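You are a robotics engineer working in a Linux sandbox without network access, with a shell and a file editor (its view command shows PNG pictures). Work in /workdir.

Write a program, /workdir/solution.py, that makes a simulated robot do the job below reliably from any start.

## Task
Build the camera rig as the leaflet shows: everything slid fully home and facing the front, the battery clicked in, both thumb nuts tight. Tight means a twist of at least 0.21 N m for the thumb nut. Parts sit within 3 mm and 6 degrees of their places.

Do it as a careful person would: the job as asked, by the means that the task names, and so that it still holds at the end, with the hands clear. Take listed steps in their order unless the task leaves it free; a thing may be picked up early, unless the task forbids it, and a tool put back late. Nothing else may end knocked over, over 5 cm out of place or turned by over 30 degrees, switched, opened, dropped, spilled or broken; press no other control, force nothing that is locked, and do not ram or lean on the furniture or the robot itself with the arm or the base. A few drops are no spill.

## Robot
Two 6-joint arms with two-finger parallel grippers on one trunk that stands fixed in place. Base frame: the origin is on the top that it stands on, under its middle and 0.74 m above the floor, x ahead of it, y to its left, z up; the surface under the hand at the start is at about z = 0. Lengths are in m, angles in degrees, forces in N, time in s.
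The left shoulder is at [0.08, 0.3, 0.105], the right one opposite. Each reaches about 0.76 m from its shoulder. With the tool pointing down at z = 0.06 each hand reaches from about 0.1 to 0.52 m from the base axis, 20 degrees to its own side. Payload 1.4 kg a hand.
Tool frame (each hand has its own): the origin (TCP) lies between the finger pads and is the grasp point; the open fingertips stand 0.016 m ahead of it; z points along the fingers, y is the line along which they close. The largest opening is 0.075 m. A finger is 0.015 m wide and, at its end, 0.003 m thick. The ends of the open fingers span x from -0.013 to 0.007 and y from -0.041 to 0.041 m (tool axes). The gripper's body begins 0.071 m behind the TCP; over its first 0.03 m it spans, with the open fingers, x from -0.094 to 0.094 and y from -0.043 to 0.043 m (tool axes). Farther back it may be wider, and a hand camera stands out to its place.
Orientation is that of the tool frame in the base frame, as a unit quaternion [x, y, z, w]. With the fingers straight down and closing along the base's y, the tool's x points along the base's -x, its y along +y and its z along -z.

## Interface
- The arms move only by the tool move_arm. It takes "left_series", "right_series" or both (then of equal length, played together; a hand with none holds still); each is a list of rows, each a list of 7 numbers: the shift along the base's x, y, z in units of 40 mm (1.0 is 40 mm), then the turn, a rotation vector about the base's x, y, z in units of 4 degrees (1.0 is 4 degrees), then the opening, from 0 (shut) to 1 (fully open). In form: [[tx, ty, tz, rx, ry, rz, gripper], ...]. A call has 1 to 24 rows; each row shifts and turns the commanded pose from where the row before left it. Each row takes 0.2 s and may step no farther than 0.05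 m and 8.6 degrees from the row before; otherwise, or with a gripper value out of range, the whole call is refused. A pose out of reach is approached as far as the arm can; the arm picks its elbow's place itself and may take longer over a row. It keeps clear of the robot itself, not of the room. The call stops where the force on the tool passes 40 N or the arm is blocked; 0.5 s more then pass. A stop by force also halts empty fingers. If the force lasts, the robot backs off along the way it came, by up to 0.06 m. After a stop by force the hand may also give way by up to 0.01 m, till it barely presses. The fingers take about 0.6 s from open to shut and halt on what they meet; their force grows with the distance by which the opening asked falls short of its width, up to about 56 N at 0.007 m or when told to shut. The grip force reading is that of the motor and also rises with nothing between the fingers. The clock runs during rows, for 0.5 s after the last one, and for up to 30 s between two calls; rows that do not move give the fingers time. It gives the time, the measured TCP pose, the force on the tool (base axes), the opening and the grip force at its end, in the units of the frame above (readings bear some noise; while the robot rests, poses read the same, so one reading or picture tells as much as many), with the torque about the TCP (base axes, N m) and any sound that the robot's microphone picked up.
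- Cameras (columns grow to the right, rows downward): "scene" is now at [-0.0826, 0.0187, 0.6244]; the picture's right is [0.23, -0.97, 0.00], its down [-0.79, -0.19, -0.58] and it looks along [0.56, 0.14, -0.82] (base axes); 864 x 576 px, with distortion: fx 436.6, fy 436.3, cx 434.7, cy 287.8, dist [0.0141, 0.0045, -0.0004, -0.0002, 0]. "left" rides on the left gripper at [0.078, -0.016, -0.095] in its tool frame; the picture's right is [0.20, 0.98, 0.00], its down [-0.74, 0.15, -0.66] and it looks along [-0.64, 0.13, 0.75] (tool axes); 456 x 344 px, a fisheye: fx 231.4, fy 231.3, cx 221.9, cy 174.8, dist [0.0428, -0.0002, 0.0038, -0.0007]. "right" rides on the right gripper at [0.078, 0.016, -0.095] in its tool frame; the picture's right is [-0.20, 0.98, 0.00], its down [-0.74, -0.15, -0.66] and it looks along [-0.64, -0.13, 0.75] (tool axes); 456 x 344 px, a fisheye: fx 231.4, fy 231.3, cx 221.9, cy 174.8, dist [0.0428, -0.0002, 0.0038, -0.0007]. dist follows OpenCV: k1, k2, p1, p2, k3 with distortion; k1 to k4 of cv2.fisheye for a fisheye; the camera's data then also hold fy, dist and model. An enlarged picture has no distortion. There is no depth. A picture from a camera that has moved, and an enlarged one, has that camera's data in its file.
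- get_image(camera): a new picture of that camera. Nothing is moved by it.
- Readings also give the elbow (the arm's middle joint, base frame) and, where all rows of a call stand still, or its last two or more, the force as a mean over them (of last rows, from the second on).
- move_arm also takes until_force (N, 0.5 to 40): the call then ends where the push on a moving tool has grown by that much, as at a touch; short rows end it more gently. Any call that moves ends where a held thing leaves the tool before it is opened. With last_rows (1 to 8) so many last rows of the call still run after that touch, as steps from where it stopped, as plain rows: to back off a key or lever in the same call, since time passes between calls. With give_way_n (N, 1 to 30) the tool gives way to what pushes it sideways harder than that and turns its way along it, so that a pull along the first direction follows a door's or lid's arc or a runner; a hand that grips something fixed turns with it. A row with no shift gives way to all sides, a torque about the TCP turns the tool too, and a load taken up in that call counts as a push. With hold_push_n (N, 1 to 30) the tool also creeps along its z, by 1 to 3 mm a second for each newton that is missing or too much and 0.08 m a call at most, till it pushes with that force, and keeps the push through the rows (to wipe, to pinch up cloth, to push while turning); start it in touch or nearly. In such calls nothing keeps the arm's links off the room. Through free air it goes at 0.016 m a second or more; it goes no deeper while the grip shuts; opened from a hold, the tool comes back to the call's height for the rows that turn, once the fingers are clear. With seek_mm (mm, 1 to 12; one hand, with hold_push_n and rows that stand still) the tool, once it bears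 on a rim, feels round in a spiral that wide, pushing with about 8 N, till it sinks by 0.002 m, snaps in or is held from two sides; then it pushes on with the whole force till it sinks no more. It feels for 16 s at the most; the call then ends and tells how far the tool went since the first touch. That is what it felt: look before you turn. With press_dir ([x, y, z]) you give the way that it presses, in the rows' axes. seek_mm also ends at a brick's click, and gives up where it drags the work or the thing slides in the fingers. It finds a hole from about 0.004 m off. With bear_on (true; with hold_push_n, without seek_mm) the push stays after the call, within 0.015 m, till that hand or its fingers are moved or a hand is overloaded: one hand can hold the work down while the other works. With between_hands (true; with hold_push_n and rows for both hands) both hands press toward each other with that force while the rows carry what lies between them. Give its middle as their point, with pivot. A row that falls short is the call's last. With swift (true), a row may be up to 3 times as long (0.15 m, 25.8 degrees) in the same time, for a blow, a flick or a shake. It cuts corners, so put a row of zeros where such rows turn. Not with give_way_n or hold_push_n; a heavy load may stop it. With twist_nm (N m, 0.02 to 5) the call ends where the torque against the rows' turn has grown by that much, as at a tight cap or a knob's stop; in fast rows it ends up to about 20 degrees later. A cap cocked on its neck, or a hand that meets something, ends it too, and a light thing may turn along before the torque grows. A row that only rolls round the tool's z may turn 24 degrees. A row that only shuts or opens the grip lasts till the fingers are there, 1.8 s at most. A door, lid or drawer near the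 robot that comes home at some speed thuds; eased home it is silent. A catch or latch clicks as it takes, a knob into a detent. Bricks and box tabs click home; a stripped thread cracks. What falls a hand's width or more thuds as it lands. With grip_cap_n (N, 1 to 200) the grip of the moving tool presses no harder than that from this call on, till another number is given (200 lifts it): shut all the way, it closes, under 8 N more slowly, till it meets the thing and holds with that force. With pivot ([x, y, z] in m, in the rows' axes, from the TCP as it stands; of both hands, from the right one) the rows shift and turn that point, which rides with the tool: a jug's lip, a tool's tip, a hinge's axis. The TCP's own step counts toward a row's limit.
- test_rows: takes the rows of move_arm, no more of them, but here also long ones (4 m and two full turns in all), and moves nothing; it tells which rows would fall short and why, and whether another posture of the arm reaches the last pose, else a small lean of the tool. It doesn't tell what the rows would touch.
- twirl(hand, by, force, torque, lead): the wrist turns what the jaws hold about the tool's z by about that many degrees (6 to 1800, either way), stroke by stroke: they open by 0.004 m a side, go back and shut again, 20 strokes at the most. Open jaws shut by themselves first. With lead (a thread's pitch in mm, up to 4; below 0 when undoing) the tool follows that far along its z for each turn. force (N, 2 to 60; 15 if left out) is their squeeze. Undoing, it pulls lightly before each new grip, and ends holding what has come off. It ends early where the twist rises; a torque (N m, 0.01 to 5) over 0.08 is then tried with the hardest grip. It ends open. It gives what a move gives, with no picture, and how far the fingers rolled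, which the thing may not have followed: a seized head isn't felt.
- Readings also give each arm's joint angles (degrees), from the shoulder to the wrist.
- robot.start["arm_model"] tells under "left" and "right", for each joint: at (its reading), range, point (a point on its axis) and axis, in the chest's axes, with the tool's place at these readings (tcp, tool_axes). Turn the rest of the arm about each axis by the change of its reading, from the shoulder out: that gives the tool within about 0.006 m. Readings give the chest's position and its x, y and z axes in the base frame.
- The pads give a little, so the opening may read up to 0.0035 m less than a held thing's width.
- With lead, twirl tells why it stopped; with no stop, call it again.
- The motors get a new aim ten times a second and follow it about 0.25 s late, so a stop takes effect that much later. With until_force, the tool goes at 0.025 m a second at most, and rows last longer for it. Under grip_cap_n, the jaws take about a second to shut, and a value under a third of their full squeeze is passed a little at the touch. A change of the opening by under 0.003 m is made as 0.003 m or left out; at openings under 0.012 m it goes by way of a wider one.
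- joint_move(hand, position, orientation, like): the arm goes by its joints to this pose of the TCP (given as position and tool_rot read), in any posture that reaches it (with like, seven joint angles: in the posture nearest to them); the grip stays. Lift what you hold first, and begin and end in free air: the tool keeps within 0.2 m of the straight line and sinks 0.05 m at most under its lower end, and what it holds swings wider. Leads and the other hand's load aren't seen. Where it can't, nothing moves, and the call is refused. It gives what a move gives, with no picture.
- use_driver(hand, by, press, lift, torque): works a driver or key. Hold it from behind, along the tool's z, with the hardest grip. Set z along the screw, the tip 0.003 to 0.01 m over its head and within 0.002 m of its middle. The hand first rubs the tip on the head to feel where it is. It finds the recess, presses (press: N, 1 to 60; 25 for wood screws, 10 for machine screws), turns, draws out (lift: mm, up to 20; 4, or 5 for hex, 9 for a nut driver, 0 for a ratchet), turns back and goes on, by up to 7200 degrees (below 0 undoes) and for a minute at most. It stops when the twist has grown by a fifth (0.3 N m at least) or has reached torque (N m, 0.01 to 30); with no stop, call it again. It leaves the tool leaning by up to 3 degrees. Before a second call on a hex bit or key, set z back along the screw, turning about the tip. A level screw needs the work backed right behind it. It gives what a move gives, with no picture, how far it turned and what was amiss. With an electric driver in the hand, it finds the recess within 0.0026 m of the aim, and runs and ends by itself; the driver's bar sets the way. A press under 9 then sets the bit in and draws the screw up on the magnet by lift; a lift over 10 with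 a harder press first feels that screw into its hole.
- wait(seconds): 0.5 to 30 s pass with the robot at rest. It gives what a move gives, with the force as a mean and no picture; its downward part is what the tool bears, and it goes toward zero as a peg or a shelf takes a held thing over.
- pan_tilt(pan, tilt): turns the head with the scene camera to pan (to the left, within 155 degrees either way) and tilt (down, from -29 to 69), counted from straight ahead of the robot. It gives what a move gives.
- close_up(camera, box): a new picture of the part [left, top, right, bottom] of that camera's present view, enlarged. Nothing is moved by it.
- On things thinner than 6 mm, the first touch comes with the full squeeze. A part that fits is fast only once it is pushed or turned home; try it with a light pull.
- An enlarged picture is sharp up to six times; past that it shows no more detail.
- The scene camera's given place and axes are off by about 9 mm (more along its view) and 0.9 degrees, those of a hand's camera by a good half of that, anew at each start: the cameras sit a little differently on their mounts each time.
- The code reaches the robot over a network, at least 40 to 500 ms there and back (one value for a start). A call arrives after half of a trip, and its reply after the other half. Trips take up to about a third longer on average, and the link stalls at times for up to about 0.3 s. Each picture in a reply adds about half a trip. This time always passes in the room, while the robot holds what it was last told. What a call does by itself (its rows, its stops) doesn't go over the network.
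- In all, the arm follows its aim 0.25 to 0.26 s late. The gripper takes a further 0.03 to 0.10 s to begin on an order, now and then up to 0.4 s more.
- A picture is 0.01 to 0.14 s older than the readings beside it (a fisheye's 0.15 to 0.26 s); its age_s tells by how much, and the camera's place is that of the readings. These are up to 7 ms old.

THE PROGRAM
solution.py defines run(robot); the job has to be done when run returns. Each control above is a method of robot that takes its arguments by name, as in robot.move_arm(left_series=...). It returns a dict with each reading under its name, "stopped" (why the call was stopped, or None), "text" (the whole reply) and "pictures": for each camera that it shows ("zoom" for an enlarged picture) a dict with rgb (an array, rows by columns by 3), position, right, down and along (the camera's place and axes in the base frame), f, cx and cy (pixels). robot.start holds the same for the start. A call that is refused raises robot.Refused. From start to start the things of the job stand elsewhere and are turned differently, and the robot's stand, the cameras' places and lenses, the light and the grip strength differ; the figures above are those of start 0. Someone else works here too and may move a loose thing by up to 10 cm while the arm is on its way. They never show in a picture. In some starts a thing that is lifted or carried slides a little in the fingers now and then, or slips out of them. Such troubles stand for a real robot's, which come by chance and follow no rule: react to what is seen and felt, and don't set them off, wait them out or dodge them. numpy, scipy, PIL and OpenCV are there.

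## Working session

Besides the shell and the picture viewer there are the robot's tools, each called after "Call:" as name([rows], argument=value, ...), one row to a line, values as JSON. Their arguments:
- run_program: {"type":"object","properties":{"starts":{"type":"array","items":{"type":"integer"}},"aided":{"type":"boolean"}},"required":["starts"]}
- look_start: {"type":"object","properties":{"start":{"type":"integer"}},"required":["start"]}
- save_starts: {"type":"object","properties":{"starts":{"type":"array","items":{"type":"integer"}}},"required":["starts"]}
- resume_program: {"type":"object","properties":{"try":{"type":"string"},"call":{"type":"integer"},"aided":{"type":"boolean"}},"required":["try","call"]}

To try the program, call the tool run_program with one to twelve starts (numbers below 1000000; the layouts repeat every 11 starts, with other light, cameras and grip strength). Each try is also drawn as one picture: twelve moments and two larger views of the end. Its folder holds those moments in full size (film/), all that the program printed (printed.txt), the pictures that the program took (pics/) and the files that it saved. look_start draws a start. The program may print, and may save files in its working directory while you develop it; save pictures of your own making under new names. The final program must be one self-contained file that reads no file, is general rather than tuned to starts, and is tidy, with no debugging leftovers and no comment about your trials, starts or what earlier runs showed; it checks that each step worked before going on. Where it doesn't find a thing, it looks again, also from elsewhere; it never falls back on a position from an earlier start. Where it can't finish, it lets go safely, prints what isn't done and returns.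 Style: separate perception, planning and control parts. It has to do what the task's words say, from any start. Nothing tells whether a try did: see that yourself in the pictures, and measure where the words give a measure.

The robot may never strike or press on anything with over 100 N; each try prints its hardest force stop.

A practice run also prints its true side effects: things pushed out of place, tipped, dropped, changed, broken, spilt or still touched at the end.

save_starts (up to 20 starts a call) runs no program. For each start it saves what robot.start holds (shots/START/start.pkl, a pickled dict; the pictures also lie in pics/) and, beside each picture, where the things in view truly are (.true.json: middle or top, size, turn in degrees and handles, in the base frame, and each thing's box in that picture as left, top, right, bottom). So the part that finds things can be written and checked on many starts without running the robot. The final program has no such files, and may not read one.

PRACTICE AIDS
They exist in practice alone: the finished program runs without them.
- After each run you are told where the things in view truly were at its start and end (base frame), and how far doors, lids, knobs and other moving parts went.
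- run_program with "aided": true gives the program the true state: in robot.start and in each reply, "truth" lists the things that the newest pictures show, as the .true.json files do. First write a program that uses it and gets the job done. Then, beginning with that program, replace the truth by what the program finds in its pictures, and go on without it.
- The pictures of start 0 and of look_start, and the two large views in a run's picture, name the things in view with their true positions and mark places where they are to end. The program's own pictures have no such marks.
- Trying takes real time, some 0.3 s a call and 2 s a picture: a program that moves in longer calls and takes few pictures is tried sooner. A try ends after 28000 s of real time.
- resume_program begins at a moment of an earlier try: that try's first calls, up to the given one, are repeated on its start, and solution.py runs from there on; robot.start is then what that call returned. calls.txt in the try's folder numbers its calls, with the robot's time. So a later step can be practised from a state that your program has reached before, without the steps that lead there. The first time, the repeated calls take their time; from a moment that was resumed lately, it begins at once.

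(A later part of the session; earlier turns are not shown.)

```bash
cd /workdir; cat src/i_control.py; cat src/g_paths.py
```

```text
# =====================================================================================
# Control: moving a soft arm with friction in its joints
# =====================================================================================

class Trouble(Exception):
    """A step did not work; it may be tried anew."""


class Driver:
    """Moves one arm. Postures are those that the joints should read; the commands lie beyond them.

    A small filter learns how far the robot's own aim lies from the reckoned one, the sag and the friction.
    """

    FRICTION = np.array([0.25, 0.45, 0.55, 0.43, 0.4, 0.38]) * DEG
    SCATTER = np.array([0.12, 0.18, 0.18, 0.18, 0.12, 0.14]) * DEG
    AIM_DOUBT = np.diag(np.concatenate([spread_of(2.5, 0.5), np.zeros(12)]) ** 2)
    ROWS = 24

    def __init__(self, world, arm):
        self.world, self.robot, self.arm, self.kinematics = world, world.robot, arm, arm.kinematics
        self.command, self.opening, self.squeeze = arm.q.copy(), WIDEST, None
        self.lean, self.sag, self.friction = np.zeros(6), np.zeros(6), self.FRICTION.copy()
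        self.doubt = self.AIM_DOUBT + np.diag(np.concatenate([np.zeros(6), self.SCATTER, 0.2 * self.FRICTION]) ** 2)
        self.force, self.moment, self.heard = np.zeros(3), np.zeros(3), ""

    def rows(self, commands):
        """Rows of move_arm through some commanded postures, split where they are too long."""
        rows, before = [], self.kinematics.tool(self.command)
        for q in commands:
            q = np.clip(q, self.kinematics.low + 0.3 * DEG, self.kinematics.high - 0.3 * DEG)
            distance, angle = pose_gap(before, self.kinematics.tool(q))
            count = int(max(distance / 0.045, angle / (7.5 * DEG))) + 1
            for T in self.kinematics.tool(np.linspace(self.command, q, count + 1)[1:]):
                rows.append([*(T[:3, 3] - before[:3, 3]) / 0.04, *rotvec(T[:3, :3] @ before[:3, :3].T) / (4 * DEG),
                             self.opening / WIDEST])
                before = T
            self.command = q
        return np.array(rows).tolist()

    def send(self, commands, **options):
        hand, rows = self.arm.hand, self.rows(commands)
        for first in range(0, len(rows), self.ROWS):
            reply = self.robot.move_arm(**{hand + "_series": rows[first:first + self.ROWS]}, **options)
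            self.world.read(reply)
            self.force, self.moment = np.array(reply[hand + "_contact_force"]), np.array(reply[hand + "_ft_torque"])
            self.heard += "".join(line for line in reply["text"].split("\n") if line.startswith("heard"))
            if reply["stopped"] or "out of reach" in reply["text"]:
                self.command, self.lean = self.arm.q.copy(), np.zeros(6)
                self.doubt += 2 * self.AIM_DOUBT
                if reply["stopped"] or rows[first + self.ROWS:]:
                    raise Trouble(f"the {hand} arm was stopped: {reply['stopped'] or 'out of reach'}")
            if self.arm.load is not None and not self.arm.load.grasp.fills(self.arm.width):
                raise Trouble(f"the {self.arm.load.kind} has slipped")

    def give(self, q, force, point):
        """How far the commands must lie beyond a posture for the hand to exert a force at a point of the tool."""
        q = q + self.arm.links.bends(q)
        lever = self.kinematics.tool(q)[:3, :3] @ point
        return self.kinematics.jacobian(q).T @ np.concatenate([force, np.cross(lever, force)]) / Kinematics.STIFFNESS

    def bearing(self, q):
        """The part of the command that carries the load."""
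        load = self.arm.load
        if load is None:
            return self.sag
        return self.sag + self.give(q, 9.81 * HANDLINGS[load.kind].mass * Z, apply(load.local, load.model.centre))

    def commands(self, postures):
        found, before = [], self.arm.q
        for q in postures:
            self.lean = np.clip(self.lean + (q - before) / (0.15 * DEG), -1, 1)
            found.append(q + self.lean * self.friction + self.bearing(q))
            before = q
        return found

    def learn(self, start):
        """Takes in where the joints have come to rest in free air."""
        q, axes = self.arm.q, np.eye(6)
        axes[3:, 3:] = self.kinematics.tool(q)[:3, :3]
        slopes = np.hstack([np.linalg.solve(self.kinematics.jacobian(q), axes), np.eye(6), np.diag(self.lean)])
        sliding = (np.abs(self.lean) > 0.99) & (np.abs(q - start) > 0.1 * DEG)
        noise = np.diag(np.where(sliding, self.SCATTER, self.friction) ** 2)
        miss = self.command - self.lean * self.friction - self.bearing(q) - q
        if miss @ np.linalg.solve(slopes @ self.doubt @ slopes.T + noise, miss) > 40:
            self.doubt += self.AIM_DOUBT
        gain = self.doubt @ slopes.T @ np.linalg.inv(slopes @ self.doubt @ slopes.T + noise)
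        step = gain @ miss
        self.doubt -= gain @ slopes @ self.doubt
        self.command = self.command - slopes[:, :6] @ step[:6]
        self.sag, self.friction = self.sag + step[6:12], self.friction + step[12:]

    def forget(self, travel):
        """The sag that was learnt in one place holds less in the next."""
        keep = np.ones(18)
        keep[6:12] = math.exp(-travel / 0.12 - 0.05)
        self.sag = self.sag * keep[6:12]
        self.doubt = self.doubt * np.outer(keep, keep) + np.diag((1 - keep ** 2) * np.tile(1.3 * self.SCATTER, 3) ** 2)

    def follow(self, postures, free=True):
        """Passes through postures, one a row; free tells that nothing is touched at the end."""
        start = self.arm.q
        if free:
            self.forget(stride(start, postures[-1]))
        commands = self.commands(postures)
        self.send(commands + commands[-1:])
        distance, angle = pose_gap(*self.kinematics.tool(np.array([postures[-1], self.arm.q])))
        if free and (distance > 0.025 or angle > 7 * DEG):
            self.doubt += 4 * self.AIM_DOUBT
            raise Trouble(f"the {self.arm.hand} arm has met something")
        if free:
            self.learn(start)

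    def home_in(self, goal, onward, miss, tolerance, attempts=8):
        """Comes up to a posture till miss() is small, each joint from the side that it will go on from."""
        run_up = np.where(onward < goal, -1, 1) * np.maximum(np.abs(onward - goal), 0.3 * DEG)
        for attempt in range(attempts):
            self.follow([goal - share * run_up for share in (0.7, 1, 1, 0.6, 0.3, 0.1, 0)], free=False)
            self.sag = self.sag + (0.8 if attempt < 2 else 0.55) * np.clip(goal - self.arm.q, -DEG, DEG)
            if miss() < tolerance * (1 + 0.1 * attempt):
                break

    def carry_on(self, changes):
        """Shifts the present command by some changes of posture, one a row."""
        commands = list(self.command + changes)
        self.send(commands + commands[-1:])

    def press(self, postures, force, point, ramp=2):
        """Passes through postures while the hand exerts a force (base axes) at a point of the tool."""
        postures = [postures[0]] * (ramp - 1) + list(postures)
        commands = [command + min(1, (i + 1) / ramp) * self.give(q, force, point)
                    for i, (q, command) in enumerate(zip(postures, self.commands(postures)))]
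        self.send(commands + commands[-1:])

    def bear_down(self, force, point):
        """Builds up a strong force for a moment. The arm yields so far under it that the call may be stopped."""
        q = self.arm.q
        give, easy = self.give(q, force, point), q + self.bearing(q)
        gentle = min(0.7, 0.08 / pose_gap(*self.kinematics.tool(np.array([q, q + give])))[0])
        try:
            self.send([easy + share * give for share in (*np.linspace(0, gentle, 5)[1:], gentle, 1, 1, gentle, gentle / 2, 0, 0)])
        except Trouble:
            self.relax()

    def relax(self, rows=2):
        """Takes the force off where the hand stands."""
        self.lean = np.zeros(6)
        easy = self.arm.q + self.bearing(self.arm.q)
        self.send([*np.linspace(self.command, easy, rows)[1:], easy])

    def posture(self, T):
        q, room = self.arm.posture_for(T)
        if np.min(room) < 0:
            raise Trouble(f"a pose is out of the {self.arm.hand} arm's reach")
        return q

    def first_free(self, tools):
        """The posture for the first of some tool poses that is within reach and has room, or else for the last."""
        q, room = self.arm.posture_for(np.array(tools))
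        fitting = np.flatnonzero((room > 2 * DEG) & (self.space().clearance(q) > 5 * MM))
        return q[fitting[0]] if len(fitting) else self.posture(tools[-1])

    def postures_near(self, tools):
        """Postures for tool poses, kept within the joints' ranges."""
        q = self.arm.posture_for(np.array(tools))[0]
        return list(np.clip(q, self.kinematics.low + DEG, self.kinematics.high - DEG))

    def line(self, goal, step=8 * MM):
        """Postures along the straight way to a true tool pose."""
        start = self.arm.tool.pose()
        distance, angle = pose_gap(start, goal)
        count = int(max(distance, 0.15 * angle) / step) + 1
        return self.posture(np.array([blend(start, goal, (i + 1) / count) for i in range(count)]))

    def glide(self, goal, step=8 * MM, free=True):
        self.follow(self.line(goal, step), free)

    def withdraw(self, offset):
        """Shifts the hand (base axes); where a joint is at its end, the hand leans instead."""
        postures, start = [self.arm.q], self.kinematics.tool(self.arm.q)
        for share in np.linspace(0, 1, int(np.linalg.norm(offset) / (6 * MM)) + 2)[1:]:
            postures.append(self.kinematics.nearest(pose(share * offset) @ start, postures[-1]))
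        self.follow(postures[1:], free=False)

    def space(self):
        load = self.arm.load
        return Space(self.arm, self.world.obstacles(self.arm), self.world.wall,
                     self.opening if load is None else self.arm.width, None if load is None else (load.model, load.local))

    def way_to(self, goal, demands):
        """A way to a posture that keeps the first gap and height of some that it can."""
        space = self.space()
        demands = demands or [(0.025, 0.11)] * (self.arm.load is None) + [(0.025, 0.0), (0.01, 0.0)]
        return next(filter(None, (Router(space, self.arm.q, goal, *demand).find() for demand in demands)), None)

    def travel(self, goal, demands=()):
        """Goes through free space to a posture, the slower the nearer it is to something."""
        space, way = self.space(), self.way_to(goal, demands)
        if way is None:
            raise Trouble(f"there is no free way for the {self.arm.hand} arm")
        postures = []
        for a, b in zip(way, way[1:]):
            fine = between(a, b, 4 * MM)
            along = stride(a, fine)
            pace = np.clip(4 * MM + 0.7 * space.clearance(fine), 6 * MM, 0.04)
            pace[[0, -1]] = np.minimum(pace[[0, -1]], 0.01)
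            pace = np.sqrt((pace ** 2 + 0.012 * np.abs(along[:, None] - along)).min(1))
            times = np.concatenate([[0], np.cumsum(np.diff(along) / pace[1:])])
            shares = np.interp(np.linspace(0, times[-1], int(times[-1]) + 2)[1:], times, np.linspace(0, 1, len(fine)))
            postures += list(a + shares[:, None] * (b - a))
        self.follow(postures)

    def shut(self, squeeze):
        options = {} if squeeze == self.squeeze else {"grip_cap_n": squeeze}
        self.opening, self.squeeze = 0.0, squeeze
        self.send([self.command] * 3, **options)

    def cradle(self, opening):
        """Closes the fingers to an opening and no farther; they stop exactly only without a cap on their force."""
        self.opening, self.squeeze = opening, None
        self.send([self.command] * 4, grip_cap_n=200)

    def open(self, opening):
        self.opening = min(opening, WIDEST)
        self.follow([self.arm.q] * 3, free=False)

    def park(self, demands=()):
        """Folds the arm away to its own side."""
        postures = np.array([self.arm.folded(swing) for swing in (110, 125, 95, 140)])
        if stride(postures, self.arm.q).min() > 0.03:
            self.travel(postures[self.space().clearance(postures).argmax()], demands)


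class Drivers(dict):
    """The drivers of both arms."""

    def __init__(self, world):
        super().__init__({arm: Driver(world, arm) for arm in world.arms})

    def use(self, arm):
        """An arm's driver, once the other arm is out of its way."""
        for other, driver in self.items():
            if other is not arm:
                driver.park()
        return self[arm]


# =====================================================================================
# Planning: free space and paths
# =====================================================================================

LEVERS = np.array([0.5, 0.5, 0.42, 0.27, 0.2, 0.14])
FAR = 0.05


def stride(a, b):
    """About how far the hand travels between two postures."""
    return np.linalg.norm((b - a) * LEVERS, axis=-1)


def between(a, b, step):
    return a + np.linspace(0, 1, int(stride(a, b) / step) + 2)[:, None] * (b - a)


def distance_field(model, T):
    """The distance of points from a placed model; it is rough beyond `within`."""
    back = inv(T)

    def distance(points, within):
        local = apply(back, points)
        found = model.box_distance(local)
        near = found < within
        if near.any():
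            found[near] = model.distance(local[near])
        return found

    return distance


class Space:
    """Tells how far an arm, with a given opening and load, stays from everything else."""

    def __init__(self, arm, obstacles, wall, opening, load=None):
        self.arm, self.wall = arm, wall
        self.obstacles = [(distance_field(model, T), apply(T, model.centre), model.radius) for model, T in obstacles]
        parts = [(finger.skin(7 * MM) + side * opening / 2 * Y, 0.0) for side, finger in zip(SIDES, FINGERS)]
        parts.append((PALMS[arm.hand].skin(14 * MM), 4 * MM))
        if load is not None:
            parts.append((apply(load[1], load[0].skin(7 * MM)), 0.0))
        self.points = np.vstack([points for points, _ in parts])
        self.pads = np.concatenate([np.full(len(points), pad) for points, pad in parts])
        self.centres = (self.points.min(1) + self.points.max(1)) / 2
        self.radii = np.linalg.norm(self.points - self.centres[:, None], axis=2).max(1) + self.pads
        counts = (0, 6, 2, 6, 2, 2)
        self.bead_limb = np.repeat(np.arange(6), counts)
        self.bead_share = np.concatenate([(np.arange(n) + 1) / n for n in counts if n])[:, None]
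        self.bead_radii = Kinematics.LIMB_RADII[self.bead_limb] + 5 * MM

    def narrow(self, gaps, tools, centres, distance):
        """Lowers the gaps to those that the hand and its load leave to a distance field."""
        rough = distance(centres, gaps.max() + self.radii) - self.radii
        postures, groups = np.nonzero(rough < gaps[:, None])
        if len(postures):
            points = self.points[groups] @ tools[postures, :3, :3].transpose(0, 2, 1) + tools[postures, None, :3, 3]
            np.minimum.at(gaps, postures, distance(points, gaps.max() + 4 * MM).min(1) - self.pads[groups])

    def height(self, q):
        """About how far the hand and its load stay above the table."""
        tools = self.arm.true_tool(q)
        return (tools[:, 2, :3] @ self.centres.T - 0.5 * self.radii).min(1) + tools[:, 2, 3]

    def clearance(self, q, far=FAR):
        """The smallest gap in each posture (n, 6), or `far` where it is wider."""
        tools, read = self.arm.true_tool(q), self.arm.kinematics.tool(q)
        centres, read_centres = [self.centres @ T[:, :3, :3].transpose(0, 2, 1) + T[:, None, :3, 3] for T in (tools, read)]
        limbs = self.arm.kinematics.limbs(q)
        beads = limbs[:, self.bead_limb, 0] * (1 - self.bead_share) + limbs[:, self.bead_limb, 1] * self.bead_share
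        everything = np.concatenate([beads, centres], 1).reshape(-1, 3)
        low, high = everything.min(0), everything.max(0)
        fields = [lambda points, _: points[..., 2], lambda points, _: points @ self.wall[:3] + self.wall[3]]
        fields += [field for field, middle, radius in self.obstacles
                   if np.linalg.norm(middle - np.clip(middle, low, high)) < radius + far + 0.06]
        gaps = np.full(len(q), far)
        for distance in fields:
            np.minimum(gaps, (distance(beads, far + 0.06) - self.bead_radii).min(1), out=gaps)
            self.narrow(gaps, tools, centres, distance)
        for mount in MOUNTS:
            self.narrow(gaps, read, read_centres, distance_field(mount, np.eye(4)))
        for limb in (0, 1):
            start, along = limbs[:, None, limb, 0], limbs[:, None, limb, 1] - limbs[:, None, limb, 0]
            share = np.clip(((centres - start) * along).sum(2) / (along * along).sum(2), 0, 1)[..., None]
            own = np.linalg.norm(centres - start - share * along, axis=2) - Kinematics.LIMB_RADII[limb]
            np.minimum(gaps, (own - 0.7 * self.radii).min(1), out=gaps)
        return gaps


class Router:
    """Finds a way between two postures that keeps a gap to everything and a height above the table."""

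    def __init__(self, space, start, goal, wanted, height):
        self.space, self.kinematics, self.wanted, self.height = space, space.arm.kinematics, wanted, height
        self.ends = np.array([start, goal])
        self.end_gaps, self.end_heights = space.clearance(self.ends), space.height(self.ends)
        self.outreach = min(0.09, self.kinematics.outreach(self.ends).min() - 0.01)
        self.random = np.random.default_rng(1)

    def allowed(self, q):
        """Whether postures keep the gap and the height; both shrink toward the two ends to what these have."""
        away = stride(q[:, None], self.ends)
        gap = np.minimum(self.wanted, (np.minimum(self.end_gaps, 0.7 * self.end_gaps) - MM + 0.1 * away).min(1))
        height = np.minimum(self.height, (self.end_heights - 0.01 + 0.4 * away).min(1))
        return ((self.space.clearance(q, self.wanted + MM) > gap) & (self.space.height(q) > height)
                & (self.kinematics.outreach(q) > self.outreach))

    def free(self, a, b):
        return all(self.allowed(between(a, b, step)).all() for step in (0.08, 0.012))

    def stops(self, count, width):
        """Free postures: above and behind both ends, and all round the straight way."""
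        tools = self.kinematics.tool(self.ends)[self.random.integers(0, 2, count)]
        up, back = self.random.uniform(0, 0.15, (2, count, 1))
        tools[:, :3, 3] += up * Z - back * tools[:, :3, 2]
        raised = self.kinematics.solve(tools)[0]
        along = self.ends[0] + self.random.uniform(-0.1, 1.1, (count, 1)) * (self.ends[1] - self.ends[0])
        along += width * self.random.uniform(0, 1, (count, 1)) * (self.random.normal(size=(count, 6)) - [0, 0.8, 0, 0, 0, 0])
        q = np.clip(np.vstack([raised, along]), self.kinematics.low + 3 * DEG, self.kinematics.high - 3 * DEG)
        q = q[self.allowed(q)]
        return q[np.argsort(stride(q[:, None], self.ends).sum(1) * self.random.uniform(1, 1.3, len(q)))]

    def find(self):
        if self.free(*self.ends):
            return list(self.ends)
        trees = [[self.ends[0]]], [[self.ends[1]]]
        for width in (0.4, 0.7, 1.0, 1.4):
            for stop in self.stops(25, width):
                joined = []
                for tree in trees:
                    nearest = sorted(tree[1:], key=lambda way: stride(way[-1], stop))[:2]
                    way = next((way for way in tree[:1] + nearest if self.free(way[-1], stop)), None)
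                    if way:
                        tree.append(way + [stop])
                        joined.append(way)
                if len(joined) == 2:
                    return self.shorten(joined[0] + [stop] + joined[1][::-1])
        return None

    def shorten(self, way):
        for i in range(len(way) - 2, 0, -1):
            if self.free(way[i - 1], way[i + 1]):
                del way[i]
        return way
```

```bash
cd /workdir; cat src/h_grasps.py
```

```text
# =====================================================================================
# Planning: grasps, and the way from where a thing lies to where it belongs
# =====================================================================================

class Pinch(NamedTuple):
    """Two opposite spots of a thing (mm): their middle, their line and distance, and how far the tips pass them."""
    centre: tuple
    axis: np.ndarray
    width: float
    cost: float = 0.0
    over: float = 7.0
    soft: bool = False

    def contact(self):
        """The middle of the pinch in the tool's axes."""
        return np.array([1.75 - 0.45 * self.over, 0, 16 - self.over]) * MM

    def opening(self):
        return min(WIDEST, (self.width + 24) * MM)

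    def tool(self, angle, side, skew=np.eye(3)):
        y = side * self.axis
        z = rot(self.axis * angle * DEG) @ unit(np.cross(self.axis, Z if abs(self.axis[2]) < 0.9 else X))
        return pose(np.array(self.centre) * MM, skew @ np.column_stack([np.cross(y, z), y, z])) @ pose(-self.contact())


class Grasp(NamedTuple):
    """The tool's pose in a thing's axes. A skewed grasp does not meet the thing's faces squarely."""
    tool: np.ndarray
    pinch: Pinch
    cost: float
    skewed: bool = False

    def pads(self):
        return self.tool @ pose(self.pinch.contact())

    def width(self):
        return self.pinch.width * MM

    def fills(self, opening):
        """Whether fingers that are shut to this opening have the thing between them."""
        give = 0.55 * self.width() if self.pinch.soft else min(8 * MM, 0.7 * self.width())
        return self.width() - give < opening < self.width() + 5 * MM


HAND_VIEW = unit(np.array([-0.6, 0, 0.8]))


def spins(axis, centre, count):
    centre = pose(np.array(centre) * MM)
    return np.array([centre @ turn(axis, 2 * math.pi * i / count) @ inv(centre) for i in range(count)])


def finger_points(opening, step=3 * MM):
    return np.vstack([finger.skin(step).reshape(-1, 3) + side * opening / 2 * Y for side, finger in zip(SIDES, FINGERS)])


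class Handling:
    """How one kind of thing is taken: its mass, its squeeze, its symmetries, and how it may be put down."""

    def __init__(self, kind, mass, squeeze, pinches, symmetries=np.eye(4)[None], rests=(np.eye(3),)):
        self.kind, self.model, self.mass, self.squeeze = kind, MODELS[kind], mass, squeeze
        self.pinches, self.symmetries, self.rests = pinches, symmetries, rests
        self.round = unit(rotvec(symmetries[1, :3, :3])) if len(symmetries) > 2 else np.zeros(3)
        self._square = None

    def clears(self, T, points, gap):
        points = apply(T, points)
        points = points[self.model.box_distance(points) < gap * MM]
        return not len(points) or self.model.distance(points).min() > gap * MM

    def admits(self, pinch):
        """A test whether only the pads touch the thing in a grasp, and nothing does on the way in."""
        closed, opened = finger_points((pinch.width + 3) * MM), finger_points(pinch.opening())
        opened = np.vstack([opened - back * Z for back in (0, 0.012, 0.025)])
        palms = np.vstack([palm.skin(14 * MM) for palm in PALMS.values()]).reshape(-1, 3)
        return lambda square, T: self.clears(square, closed, 0.7) and self.clears(T, opened, 2) and self.clears(T, palms, 6)

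    def foreshortening(self, T):
        """The cost of the hand's camera seeing a round thing end on."""
        return 12 * max(0.0, abs(self.round @ T[:3, :3] @ HAND_VIEW) - 0.6)

    def square_grasps(self):
        if self._square is None:
            self._square = []
            for pinch in self.pinches:
                admits, step = self.admits(pinch), 5 if len(self.pinches) == 1 else 10
                tools = [pinch.tool(angle, side) for angle in range(0, 360, step) for side in SIDES]
                self._square += [Grasp(T, pinch, pinch.cost + pinch.soft * self.foreshortening(T)) for T in tools if admits(T, T)]
        return self._square

    def awkward_grasps(self, arms, T):
        """Skewed and in-between grasps that reach the thing at this pose."""
        found = []
        for pinch in self.pinches:
            admits, skews = self.admits(pinch), (0,) if self.round.any() else (0, -8, 8, -16, 16, -24, 24)
            choices = list(itertools.product(range(0, 360, 5), SIDES, skews))
            tools = np.array([pinch.tool(angle, side, rot(T[2, :3] * skew * DEG)) for angle, side, skew in choices])
            room = np.max([arm.posture_for(T @ self.symmetries[:, None] @ tools, True)[1].max(0) for arm in arms], axis=0)
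            found += [Grasp(tool, pinch, pinch.cost + abs(skew) / 12, abs(skew) > 10)
                      for tool, (angle, side, skew), fits in zip(tools, choices, room > 2.5 * DEG)
                      if fits and admits(pinch.tool(angle, side), tool)]
        return found


LYING = rot(90 * DEG * X)
HANDLINGS = {handling.kind: handling for handling in (
    Handling("camera", 0.23, 56, [Pinch((0, -15, 39.5), X, 44.2, over=5), Pinch((0, -32, 39.5), X, 40, 4.0, 4),
                                 *[Pinch((side * 38, 16, 60), Y, 40, 1.0, 5) for side in SIDES]]),
    Handling("battery", 0.03, 40, [Pinch((0, 0, 37.5), X, 34, over=3), Pinch((0, 0, 37), Y, 16, 0.5, 4),
                                   Pinch((0, 0, 21), X, 34, 0.3, 3)], spins(Z, (0, 0, 0), 2), (np.eye(3), LYING)),
    Handling("hood", 0.03, 40, [Pinch((0, 0, 25), X, 56), Pinch((0, 0, 38), X, 56, 0.4, 5), Pinch((0, 0, 12), X, 56, 0.4, 5),
                                Pinch((0, 0, 25), Z, 50, 0.2),
                                *[Pinch((side * 26, 0, 38), Y, 30, 1.0, 4) for side in SIDES]], spins(Y, (0, 0, 25), 2)),
    Handling("grip", 0.05, 56, [Pinch((0, 0, 48), X, 29, 0, 9), Pinch((0, 0, 65), X, 29, 0.1, 9),
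                                Pinch((0, 0, 89), X, 29, 0.5, 6)], spins(Z, (0, 0, 0), 24)),
    Handling("bar", 0.15, 56, [Pinch((0, 11, 7.5), Y, 32, over=1.5),
                               *[Pinch((side * 45, -16, 7.5), X, 31, 0.3, 1.5) for side in SIDES]]),
    Handling("nut", 0.03, 56, [Pinch((0, 0, 11), X, 28.4, over=4)], spins(Z, (0, 0, 0), 24)),
    Handling("light", 0.06, 56, [Pinch((0, 0, 45), X, 58, 0.2), Pinch((0, 0, 30), X, 58), Pinch((0, 4.3, 52), Y, 18.3, 1.0),
                                 *[Pinch((side * 25, 0, 48), Y, 27, 1.0, 3) for side in SIDES]]),
    Handling("microphone", 0.05, 56, [Pinch((0, 6.4, 34), X, 27, over=6), Pinch((0, -15, 34), X, 18.2, 0.4, 6),
                                      Pinch((0, 27, 34), X, 20.4, 0.6, 6), Pinch((0, -31, 34), X, 18.2, 0.8, 6)]),
    Handling("filter", 0.01, 30, [Pinch((0, 0, 54), X, 26, over=4), Pinch((0, 0, 53), Y, 4.2, 0.2, 3),
                                  *[Pinch((0, side * 0.9, 27), X, 50, 0.5, 1) for side in SIDES]],
             spins(Z, (0, 0, 0), 2), ()),
    Handling("windshield", 0.005, 20, [Pinch((0, -2, 15.5), X, 31, over=10, soft=True)], spins(Y, (0, 0, 15.5), 24)))}


class Joint(NamedTuple):
    """Where a thing belongs on its host (mm), the way that it goes in, and how far from there it first meets it.

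    Its tips have to find the host, it takes the forces (N), and the last stretch needs a latch pressed or a thread turned.
    """
    name: str
    kind: str
    host: str
    seat: tuple
    way: np.ndarray
    travel: float
    tips: tuple
    forces: tuple
    shoe: bool = False
    last_stretch: float = 0.0

    def at(self, short, above=0.0):
        """The thing's pose on its host when it is so far (m) short of its seat."""
        return pose(np.array(self.seat) * MM - short * self.way + above * Z)

    def entry(self, gap):
        travel = self.travel * MM
        return self.at(travel, gap) if self.shoe else self.at(travel + gap)

    def symmetry_toward(self, T):
        """The symmetry that turns a thing with this pose on its host the nearest to its seat."""
        symmetries = HANDLINGS[self.kind].symmetries
        return symmetries[np.trace(T @ symmetries, axis1=1, axis2=2).argmax()]


FOOT = ((0, 0, 0),)
LIGHTLY, FIRMLY = (2.5, 3.5, 4), (3, 6, 9)
JOINTS = (
    Joint("camera", "camera", "stand", (0, -11, 40), Y, 46, ((0, 16, 0),), FIRMLY, shoe=True),
    Joint("battery", "battery", "camera", (27.8, 16, 42), -Z, 27.5, ((-12, 0, 0), (12, 0, 0)), FIRMLY, last_stretch=10),
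    Joint("hood", "hood", "camera", (0, -37, 14.5), Y, 16.5, ((0, 14.5, 25),), FIRMLY),
    Joint("left grip", "grip", "stand", (-105, 5, 40), -Z, 124, FOOT, FIRMLY),
    Joint("right grip", "grip", "stand", (105, 5, 40), -Z, 124, FOOT, FIRMLY),
    Joint("top bar", "bar", "stand", (0, -6, 135), -Z, 29, ((-105, 11, 0), (105, 11, 0)), FIRMLY),
    Joint("left nut", "nut", "stand", (-105, 5, 147), -Z, 17, FOOT, LIGHTLY, last_stretch=7),
    Joint("right nut", "nut", "stand", (105, 5, 147), -Z, 17, FOOT, LIGHTLY, last_stretch=7),
    Joint("light", "light", "bar", (-45, 10.1, 12), Y, 25, ((0, 1.7, 0),), LIGHTLY, shoe=True),
    Joint("microphone", "microphone", "bar", (45, 6.0, 12), Y, 25, ((0, 5.8, 0),), LIGHTLY, shoe=True),
    Joint("filter", "filter", "light", (0, -7.2, 20.3), -Z, 39, ((-18, 0, 0), (18, 0, 0)), LIGHTLY),
    Joint("windshield", "windshield", "microphone", (0, -28, 18.5), Y, 40, ((0, 26, 15.5),), LIGHTLY))


def rest(kind, rotation=None):
    """A thing's pose on the table at the origin, with its middle above that."""
    model, T = MODELS[kind], pose(rotation=rotation)
    corners = apply(T, model.corners)
    lowest = min([apply(T, block.corners)[:, 2].min() for block in model.blocks]
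                 + [apply(T, [drum.start, drum.end])[:, 2].min() - drum.radius * np.linalg.norm(np.cross(T[2, :3], drum.axis))
                    for drum in model.drums])
    return shift(*(-(corners.min(0) + corners.max(0))[:2] / 2), -lowest) @ T


def lift_of(arm, kind, T):
    """The shift that takes a thing off the table: far out it also comes nearer, beside an arm's mount it leaves that."""
    for mount in MOUNTS:
        if mount.box_distance(apply(T, MODELS[kind].corners)).min() < 0.01:
            return 0.025 * Z + 0.03 * unit((T[:3, 3] - mount.centre) * [1, 1, 0])
    out = (T[:3, 3] - arm.kinematics.base) * [1, 1, 0]
    far = 0.0 if kind == "filter" else np.clip((np.linalg.norm(out) - 0.5) / 0.1, 0, 1)
    return (0.03 - 0.015 * far) * Z - 0.02 * far * unit(out)


def comfort(arm, tools):
    """The cost of a series of tool poses (first axis), by the room to the joints' ends and to a locked wrist."""
    q, room = arm.posture_for(tools, rough=True)
    room, locked = room.min(0), np.maximum(0, np.abs(q[..., 4]).max(0) / (25 * DEG) - 2)
    return np.where(room > 2.5 * DEG, 2 * np.maximum(0, 1 - room / (14 * DEG)) ** 2 + locked ** 2, np.inf)


def crowding(gap):
    return 2 * max(0.0, 1 - gap / (10 * MM)) ** 2 if gap > 1.5 * MM else np.inf


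class Sites:
    """The costs of some grasps of a thing, for one arm, at some places. Room is checked only on demand."""

    def __init__(self, transfer, arm, paths, way=None):
        """The thing passes the poses of a path and is let go or taken at the last; without a way it is on the table."""
        self.transfer, self.arm, self.paths = transfer, arm, paths
        self.obstacles = transfer.world.obstacles_when_parked(arm, transfer.ignored)
        variants = transfer.variants
        self.costs = np.full((len(paths),) + variants.shape[:2], np.inf, np.float32)
        self.checked = np.zeros(self.costs.shape, bool)
        outline = np.vstack([finger_points(0.04, 0.02), PALMS[arm.hand].corners])
        upright, above = None, None
        for i, path in enumerate(paths):
            if upright is None or not np.allclose(upright, path[-1, 2]):
                upright, tools = path[-1, 2], path[-1] @ variants
                above = np.nonzero((tools[..., 2, :3] @ outline.T).min(-1) + tools[..., 2, 3] > 0)
            tools = path[[0, -1], None] @ variants[above]
            aside = np.arccos(np.clip(tools[-1, :, :3, 2] @ (-Z if way is None else way), -1, 1))
            self.costs[i][above] = comfort(arm, tools) + transfer.base[above[0]] + aside ** 2 * (0.6 if way is None else 1.0)
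        if way is not None:
            self.costs[:, [grasp.skewed for grasp in transfer.grasps]] = np.inf
        self.best = self.costs.min(2)

    def check(self, place, grasp):
        """Makes the cost of the cheapest variant a true one; tells whether it already was."""
        index = place, grasp, self.costs[place, grasp].argmin()
        if self.checked[index]:
            return True
        width, tools = self.transfer.grasps[grasp].width(), self.paths[place] @ self.transfer.variants[index[1:]]
        backing = np.array([tools[-1] @ shift(z=-back) for back in (0, 0.015, 0.03)])
        gap = FAR
        for poses, opening in ((backing, min(width + 12 * MM, WIDEST)), (tools, width)):
            q, room = self.arm.posture_for(poses)
            if gap < MM or room.min() < DEG:
                gap = 0.0
            else:
                gap = min(gap, Space(self.arm, self.obstacles, self.transfer.world.wall, opening).clearance(q, 12 * MM).min())
        self.costs[index] += crowding(gap)
        self.checked[index], self.best[place, grasp] = True, self.costs[place, grasp].min()
        return False

    def symmetry(self, place, grasp):
        return self.transfer.handling.symmetries[self.costs[place, grasp].argmin()]

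    def hold(self, place, grasp):
        return Hold(self.arm, self.transfer.grasps[grasp], self.symmetry(place, grasp))

    def sound(self, count):
        """Up to so many grasps, spread over all costs, that truly fit at the first place."""
        found = np.flatnonzero(np.isfinite(self.best[0]))
        found = found[np.argsort(self.best[0, found])][::len(found) // (8 * count) + 1]
        for grasp in found:
            while np.isfinite(self.best[0, grasp]) and not self.check(0, grasp):
                pass
        return sorted(found[np.isfinite(self.best[0, found])], key=lambda grasp: self.best[0, grasp])[:count]


class Hold(NamedTuple):
    """An arm's grasp on one of a thing's symmetries."""
    arm: Arm
    grasp: Grasp
    symmetry: np.ndarray

    def tool(self):
        return self.symmetry @ self.grasp.tool


class Leg(NamedTuple):
    """One carry. The thing is picked and brought to a goal, where the other hand may take it, or else to its seat."""
    body: Body
    cost: float
    pick: Hold
    goal: np.ndarray = None
    taker: Hold = None
    seat_symmetry: np.ndarray = None


class Transfer:
    """Finds the cheapest way to carry a thing: put down and taken anew up to twice, or passed from hand to hand."""

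    REGRASP, PASS = 2.0, 4.0

    def __init__(self, world, body, grasps=None, awkward=False, ignored=(), shunned=None):
        self.world, self.body, self.handling, self.ignored = world, body, HANDLINGS[body.kind], [body, *ignored]
        self.grasps = grasps or self.handling.square_grasps()
        if awkward:
            self.grasps = self.grasps + self.handling.awkward_grasps(world.arms, body.pose())
        self.random = np.random.default_rng(world.setbacks)
        self.base = np.array([grasp.cost for grasp in self.grasps])
        self.base += min(body.setbacks, 3) * 0.4 * self.random.uniform(size=len(self.grasps))
        self.variants = self.handling.symmetries[None] @ np.array([grasp.tool for grasp in self.grasps])[:, None]
        self.picks, self.stages, self.shunned = self.on_table([body.pose()]), [], shunned

    def on_table(self, poses):
        return [Sites(self, arm, np.array([[pose(lift_of(arm, self.body.kind, T)) @ T, T] for T in poses]))
                for arm in self.world.arms]

    def at_seat(self, joint, host):
        shorts = np.linspace(joint.travel, joint.last_stretch, 2 + int(joint.travel / 25)) * MM
        path = host.pose() @ np.array([joint.entry(0.01)] + [joint.at(short) for short in shorts])
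        return [Sites(self, arm, path[None], host.pose()[:3, :3] @ joint.way) for arm in self.world.arms]

    def free_spots(self):
        """Some places among the things where there is room to put one down."""
        world = self.world
        known = ConvexHull(world.on_table).equations
        grid = np.array([(x, y, 0.02) for x in np.arange(-0.2, 0.7, 0.025) for y in np.arange(-0.8, 0.8, 0.025)])
        grid = grid[(grid[:, :2] @ known[:, :2].T + known[:, 2]).max(1) < 0.02]
        gaps = [other.model.box_distance(apply(inv(other.pose()), grid)) for other in world.bodies if other is not self.body]
        gaps.append(np.linalg.norm(grid, axis=1) - 0.06)
        if self.shunned is not None:
            gaps.append(np.linalg.norm(grid - self.shunned, axis=1) - 0.15)
        gaps = np.min(gaps, axis=0) - self.body.model.radius
        reaches = np.array([np.linalg.norm(grid - arm.kinematics.base, axis=1) for arm in world.arms])
        spots = []
        for stretch in (*np.abs(reaches - 0.32), np.abs(reaches.max(0) - 0.3)):
            worth = np.where((gaps > 0.012) & (reaches.min(0) > 0.17), np.minimum(gaps, 0.07) - 0.4 * stretch, -np.inf)
            for _ in range(3):
                if np.isfinite(worth.max()):
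                    spots.append(grid[worth.argmax()])
                    worth[np.linalg.norm(grid - spots[-1], axis=1) < 0.08] = -np.inf
        return np.unique(np.array(spots).reshape(-1, 3), axis=0)

    def add_stages(self):
        poses = []
        for rotation in self.handling.rests:
            T = rest(self.body.kind, rotation)
            yaws = range(0, 1 if abs(T[2, :3] @ self.handling.round) > 0.9 else 360, 15)
            poses += [flat_pose(x, y, yaw * DEG) @ T for x, y, _ in self.free_spots() for yaw in yaws]
        self.stages = self.on_table(poses) if poses else []

    def cheapest(self, ends, stops):
        """The cost and the sites of the best chain by the costs as they stand."""
        onward, resting = [np.array([sites.best.min(0) for sites in ends])], []
        middle = np.array([sites.best for sites in self.stages]) if stops else None
        for _ in range(stops):
            resting.append(middle + onward[-1][:, None])
            onward.append((middle + resting[-1].min((0, 2))[:, None]).min(1) + self.REGRASP)
        totals = np.array([sites.best[0] for sites in self.picks]) + np.array(onward)
        count, arm, grasp = np.unravel_index(totals.argmin(), totals.shape)
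        chain = [(self.picks[arm], 0, grasp)]
        for costs in resting[:count][::-1]:
            place = (middle[arm, :, grasp] + costs.min((0, 2))).argmin()
            chain.append((self.stages[arm], place, grasp))
            arm, grasp = np.unravel_index(costs[:, place].argmin(), costs[:, place].shape)
            chain.append((self.stages[arm], place, grasp))
        return totals.min(), chain + [(ends[arm], ends[arm].best[:, grasp].argmin(), grasp)]

    def search(self, ends, stops):
        for _ in range(1500):
            cost, chain = self.cheapest(ends, stops)
            if not np.isfinite(cost):
                break
            if all([sites.check(place, grasp) for sites, place, grasp in chain]):
                (pick, _, grasp), (sites, place, _) = chain[:2]
                leg = Leg(self.body, cost, pick.hold(0, grasp))
                if sites in self.stages:
                    return leg._replace(goal=sites.paths[place, -1] @ sites.symmetry(place, grasp))
                return leg._replace(seat_symmetry=sites.symmetry(place, grasp))
        return None

    def least(self, ends):
        """The cost of the cheapest single site."""
        while True:
            sites = min(ends, key=lambda sites: sites.best.min())
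            place, grasp = np.unravel_index(sites.best.argmin(), sites.best.shape)
            if not np.isfinite(sites.best[place, grasp]) or sites.check(place, grasp):
                return sites.best[place, grasp]

    def from_hand_to_hand(self, seats):
        options = []
        for pick, seat in zip(self.picks, seats[::-1]):
            symmetries = self.handling.symmetries[::len(self.handling.symmetries) // 8 + 1]
            options += [(pick.best[0, first] + seat.best[0, second] + self.PASS, pick.hold(0, first),
                         Hold(seat.arm, self.grasps[second], symmetry), seat.symmetry(0, second))
                        for first, second, symmetry in itertools.product(pick.sound(80), seat.sound(25), symmetries)]
        for cost, giver, taker, seat_symmetry in sorted(options, key=lambda option: option[0]):
            goal = meeting_place(self.world, self.body, giver, taker, self.random) if hands_agree(giver, taker) else None
            if goal is not None:
                return Leg(self.body, cost, giver, goal, taker, seat_symmetry)
        return None

    def to_seat(self, joint, host):
        seats = self.at_seat(joint, host)
        leg, bound = self.search(seats, 0), self.least(self.picks) + self.least(seats)
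        if np.isfinite(bound) and (leg is None or leg.cost > bound + self.REGRASP + 0.5):
            self.add_stages()
            leg = self.search(seats, 2 if self.stages else 0)
        if np.isfinite(bound) and leg is None:
            leg = self.from_hand_to_hand(seats)
        return leg

    def aside(self):
        self.add_stages()
        return self.search(self.stages, 0) if self.stages else None


PASSING_ROOM = 8 * MM


def hands_agree(giver, taker):
    """Whether one hand can come up to a thing and the other leave it without meeting."""
    between_tools = inv(giver.grasp.tool) @ taker.tool()
    if between_tools[2, 2] > 0.5:
        return False
    for holder, comer, T in ((giver, taker, between_tools), (taker, giver, inv(between_tools))):
        opening = min(comer.grasp.width() + PASSING_ROOM, WIDEST)
        points = np.vstack([finger_points(opening, 5 * MM), PALMS[comer.arm.hand].skin(14 * MM).reshape(-1, 3)])
        for back, gap in ((0, 3.5 * MM), (0.025, 8 * MM), (0.05, 0.018)):
            for model, local in holder.arm.hand_pieces(holder.grasp.width()):
                if distance_field(model, local)(apply(T, points - back * Z), gap).min() < gap:
                    return False
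    return True


def meeting_place(world, body, giver, taker, random):
    """A pose in free air at which both hands can hold a thing."""
    places = np.tile(np.eye(4), (5000, 1, 1))
    places[:, :3, :3] = Rotation.from_quat(random.normal(size=(len(places), 4))).as_matrix()
    places[:, :3, 3] = random.uniform((0.15, -0.2, 0.15), (0.45, 0.2, 0.4), (len(places), 3))
    backing = np.array([shift(z=-back) for back in (0, 0.05)])[:, None]
    tools = [places @ giver.grasp.tool @ backing, places @ taker.tool() @ backing]
    costs = comfort(giver.arm, tools[0]) + comfort(taker.arm, tools[1]) + places[:, 2, 3]
    for i in np.argsort(costs)[:min(25, (costs < 1.5).sum())]:
        postures = [hold.arm.posture_for(poses[:, i])[0] for hold, poses in zip((giver, taker), tools)]
        gaps = []
        for hold, q, other, other_q in zip((giver, taker), postures, (taker, giver), postures[::-1]):
            model, local = other.arm.link_piece(other_q[0])
            obstacles = world.things([body]) + [(model, other.arm.true_tool(other_q[0]) @ local)]
            gaps.append(Space(hold.arm, obstacles, world.wall, WIDEST).clearance(q).min())
        if min(gaps) > 0.035:
            return places[i]
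    return None


def plan_leg(world, body, joint, host):
    """The next carry toward fitting a thing; it may be that of another thing which is in the way."""
    tight = 3.0
    transfer = Transfer(world, body)
    if transfer.least(transfer.picks) > tight:
        transfer = Transfer(world, body, awkward=True)
    cost = transfer.least(transfer.picks)
    if cost > tight:
        others = [other for other in world.loose() if other is not body]
        for other in sorted(others, key=lambda other: np.linalg.norm(other.centre() - body.centre()))[:3]:
            freed = Transfer(world, body, awkward=True, ignored=[other])
            if freed.least(freed.picks) + 1 < cost:
                leg = Transfer(world, other, awkward=True, shunned=body.centre()).aside()
                if leg is not None:
                    return leg
    return transfer.to_seat(joint, host)


def plan_regrasp(world, body, joint, host):
    """A hold on a thing that is on its host but not yet home."""
    transfer = Transfer(world, body)
    seats = transfer.at_seat(joint, host)
    if not np.isfinite(transfer.least(seats)):
        return None
    sites = min(seats, key=lambda sites: sites.best.min())
    return sites.hold(0, sites.best[0].argmin())


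def plan_set_down(world, arm):
    """A pose on the table to which an arm can bring its load as it holds it now."""
    body = arm.load
    transfer = Transfer(world, body, [body.grasp._replace(tool=inv(body.local))])
    if body.kind == "filter":
        transfer.stages = transfer.on_table([world.the("holder").pose() @ IN_HOLDER])
    else:
        transfer.add_stages()
    sites = [sites for sites in transfer.stages if sites.arm is arm]
    if not sites or not np.isfinite(transfer.least(sites)):
        return None
    place = sites[0].best[:, 0].argmin()
    return sites[0].paths[place, -1] @ sites[0].symmetry(place, 0)


FINGERTIP = np.array([1.75, 0, 16]) * MM


def plan_press(world, body, point, onward):
    """An arm, the turn of its tool and a way near straight down, for the shut fingers to press on a point.

    The arm is to yield the least, and the push is to lean a little onward, where the thing is backed.
    """
    turns = [rot(rot(Z * toward * DEG) @ Y * lean * DEG) @ rot(Z * roll * DEG) @ rot(math.pi * Y)
             for lean in np.arange(0, 50, 2.5) for toward in range(0, 360 if lean else 1, 15) for roll in range(0, 360, 15)]
    tools = np.array([pose(point, rotation) @ pose(-FINGERTIP) for rotation in turns])
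    paths = np.array([shift(z=-0.012) @ tools, shift(z=0.012) @ tools])
    options = []
    for arm, slant in itertools.product(world.arms, (0.0, 0.06, 0.12)):
        q = arm.posture_for(tools)[0]
        way = 0.07 * onward + slant * unit((point - arm.kinematics.base) * [1, 1, 0]) - Z
        joints, axes, _ = arm.kinematics.chain(q + arm.links.bends(q))
        gives = 40 * np.cross(axes, point - joints) @ way / Kinematics.STIFFNESS
        gaps = np.linalg.norm((arm.kinematics.tool(q + gives) - arm.kinematics.tool(q))[:, :3, 3], axis=1)
        excess = np.maximum(0, np.maximum(q + gives - arm.kinematics.high, arm.kinematics.low - q - gives)).max(1)
        costs = 0.2 * comfort(arm, paths) + gaps / 0.03 + np.abs(gives[:, 3:]).sum(1) / (30 * DEG) + excess / (2 * DEG) + 15 * slant
        space = Space(arm, world.obstacles_when_parked(arm, [body]), world.wall, 0.0)
        order = np.argsort(costs)[:np.isfinite(costs).sum()]
        free = (i for i in order if space.clearance(q[i:i + 1] + [0, DEG, 0, 0, 0, 0], 0.01)[0] > 5 * MM)
        options += [(costs[i], arm, tools[i, :3, :3], way) for i in itertools.islice(free, 1)]
    return min(options, key=lambda option: option[0])[1:] if options else None


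STROKE_OPENING = 0.046


def plan_stroke(world, nut, axis):
    """An arm, a grasp, and the falling angles about an axis of the longest good stroke round a nut."""
    angles = -np.arange(0, 720, 6) * DEG
    turns = np.array([axis @ turn(Z, angle) for angle in angles[:60]])
    options = []
    for arm in world.arms:
        space = Space(arm, world.obstacles_when_parked(arm, [nut]), world.wall, STROKE_OPENING)
        for grasp in HANDLINGS["nut"].square_grasps():
            lean = math.acos(np.clip(-grasp.tool[2, 2], -1, 1)) / DEG
            if lean > 70 or grasp.tool[0, 1] < 0:
                continue
            q, room = arm.posture_for(np.array([turns, shift(z=-8 * MM) @ turns]) @ grasp.tool)
            fits = (room.min(0) > 6 * DEG) & (np.abs(q[0, :, 4]) < 65 * DEG)
            if fits.any():
                fits[fits] = space.clearance(q[1, fits], 0.01) > 2 * MM
            runs, count = ndimage.label(np.tile(fits, 2))
            run = max((np.flatnonzero(runs == i + 1) for i in range(count)), key=len, default=[])
            run = run[max(0, len(run) - 26) // 2:][:26]
            if len(run) > 4:
                options.append((6 * len(run) - 1.5 * lean, arm, grasp, angles[run]))
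    return max(options, key=lambda option: option[0])[1:] if options else None
```

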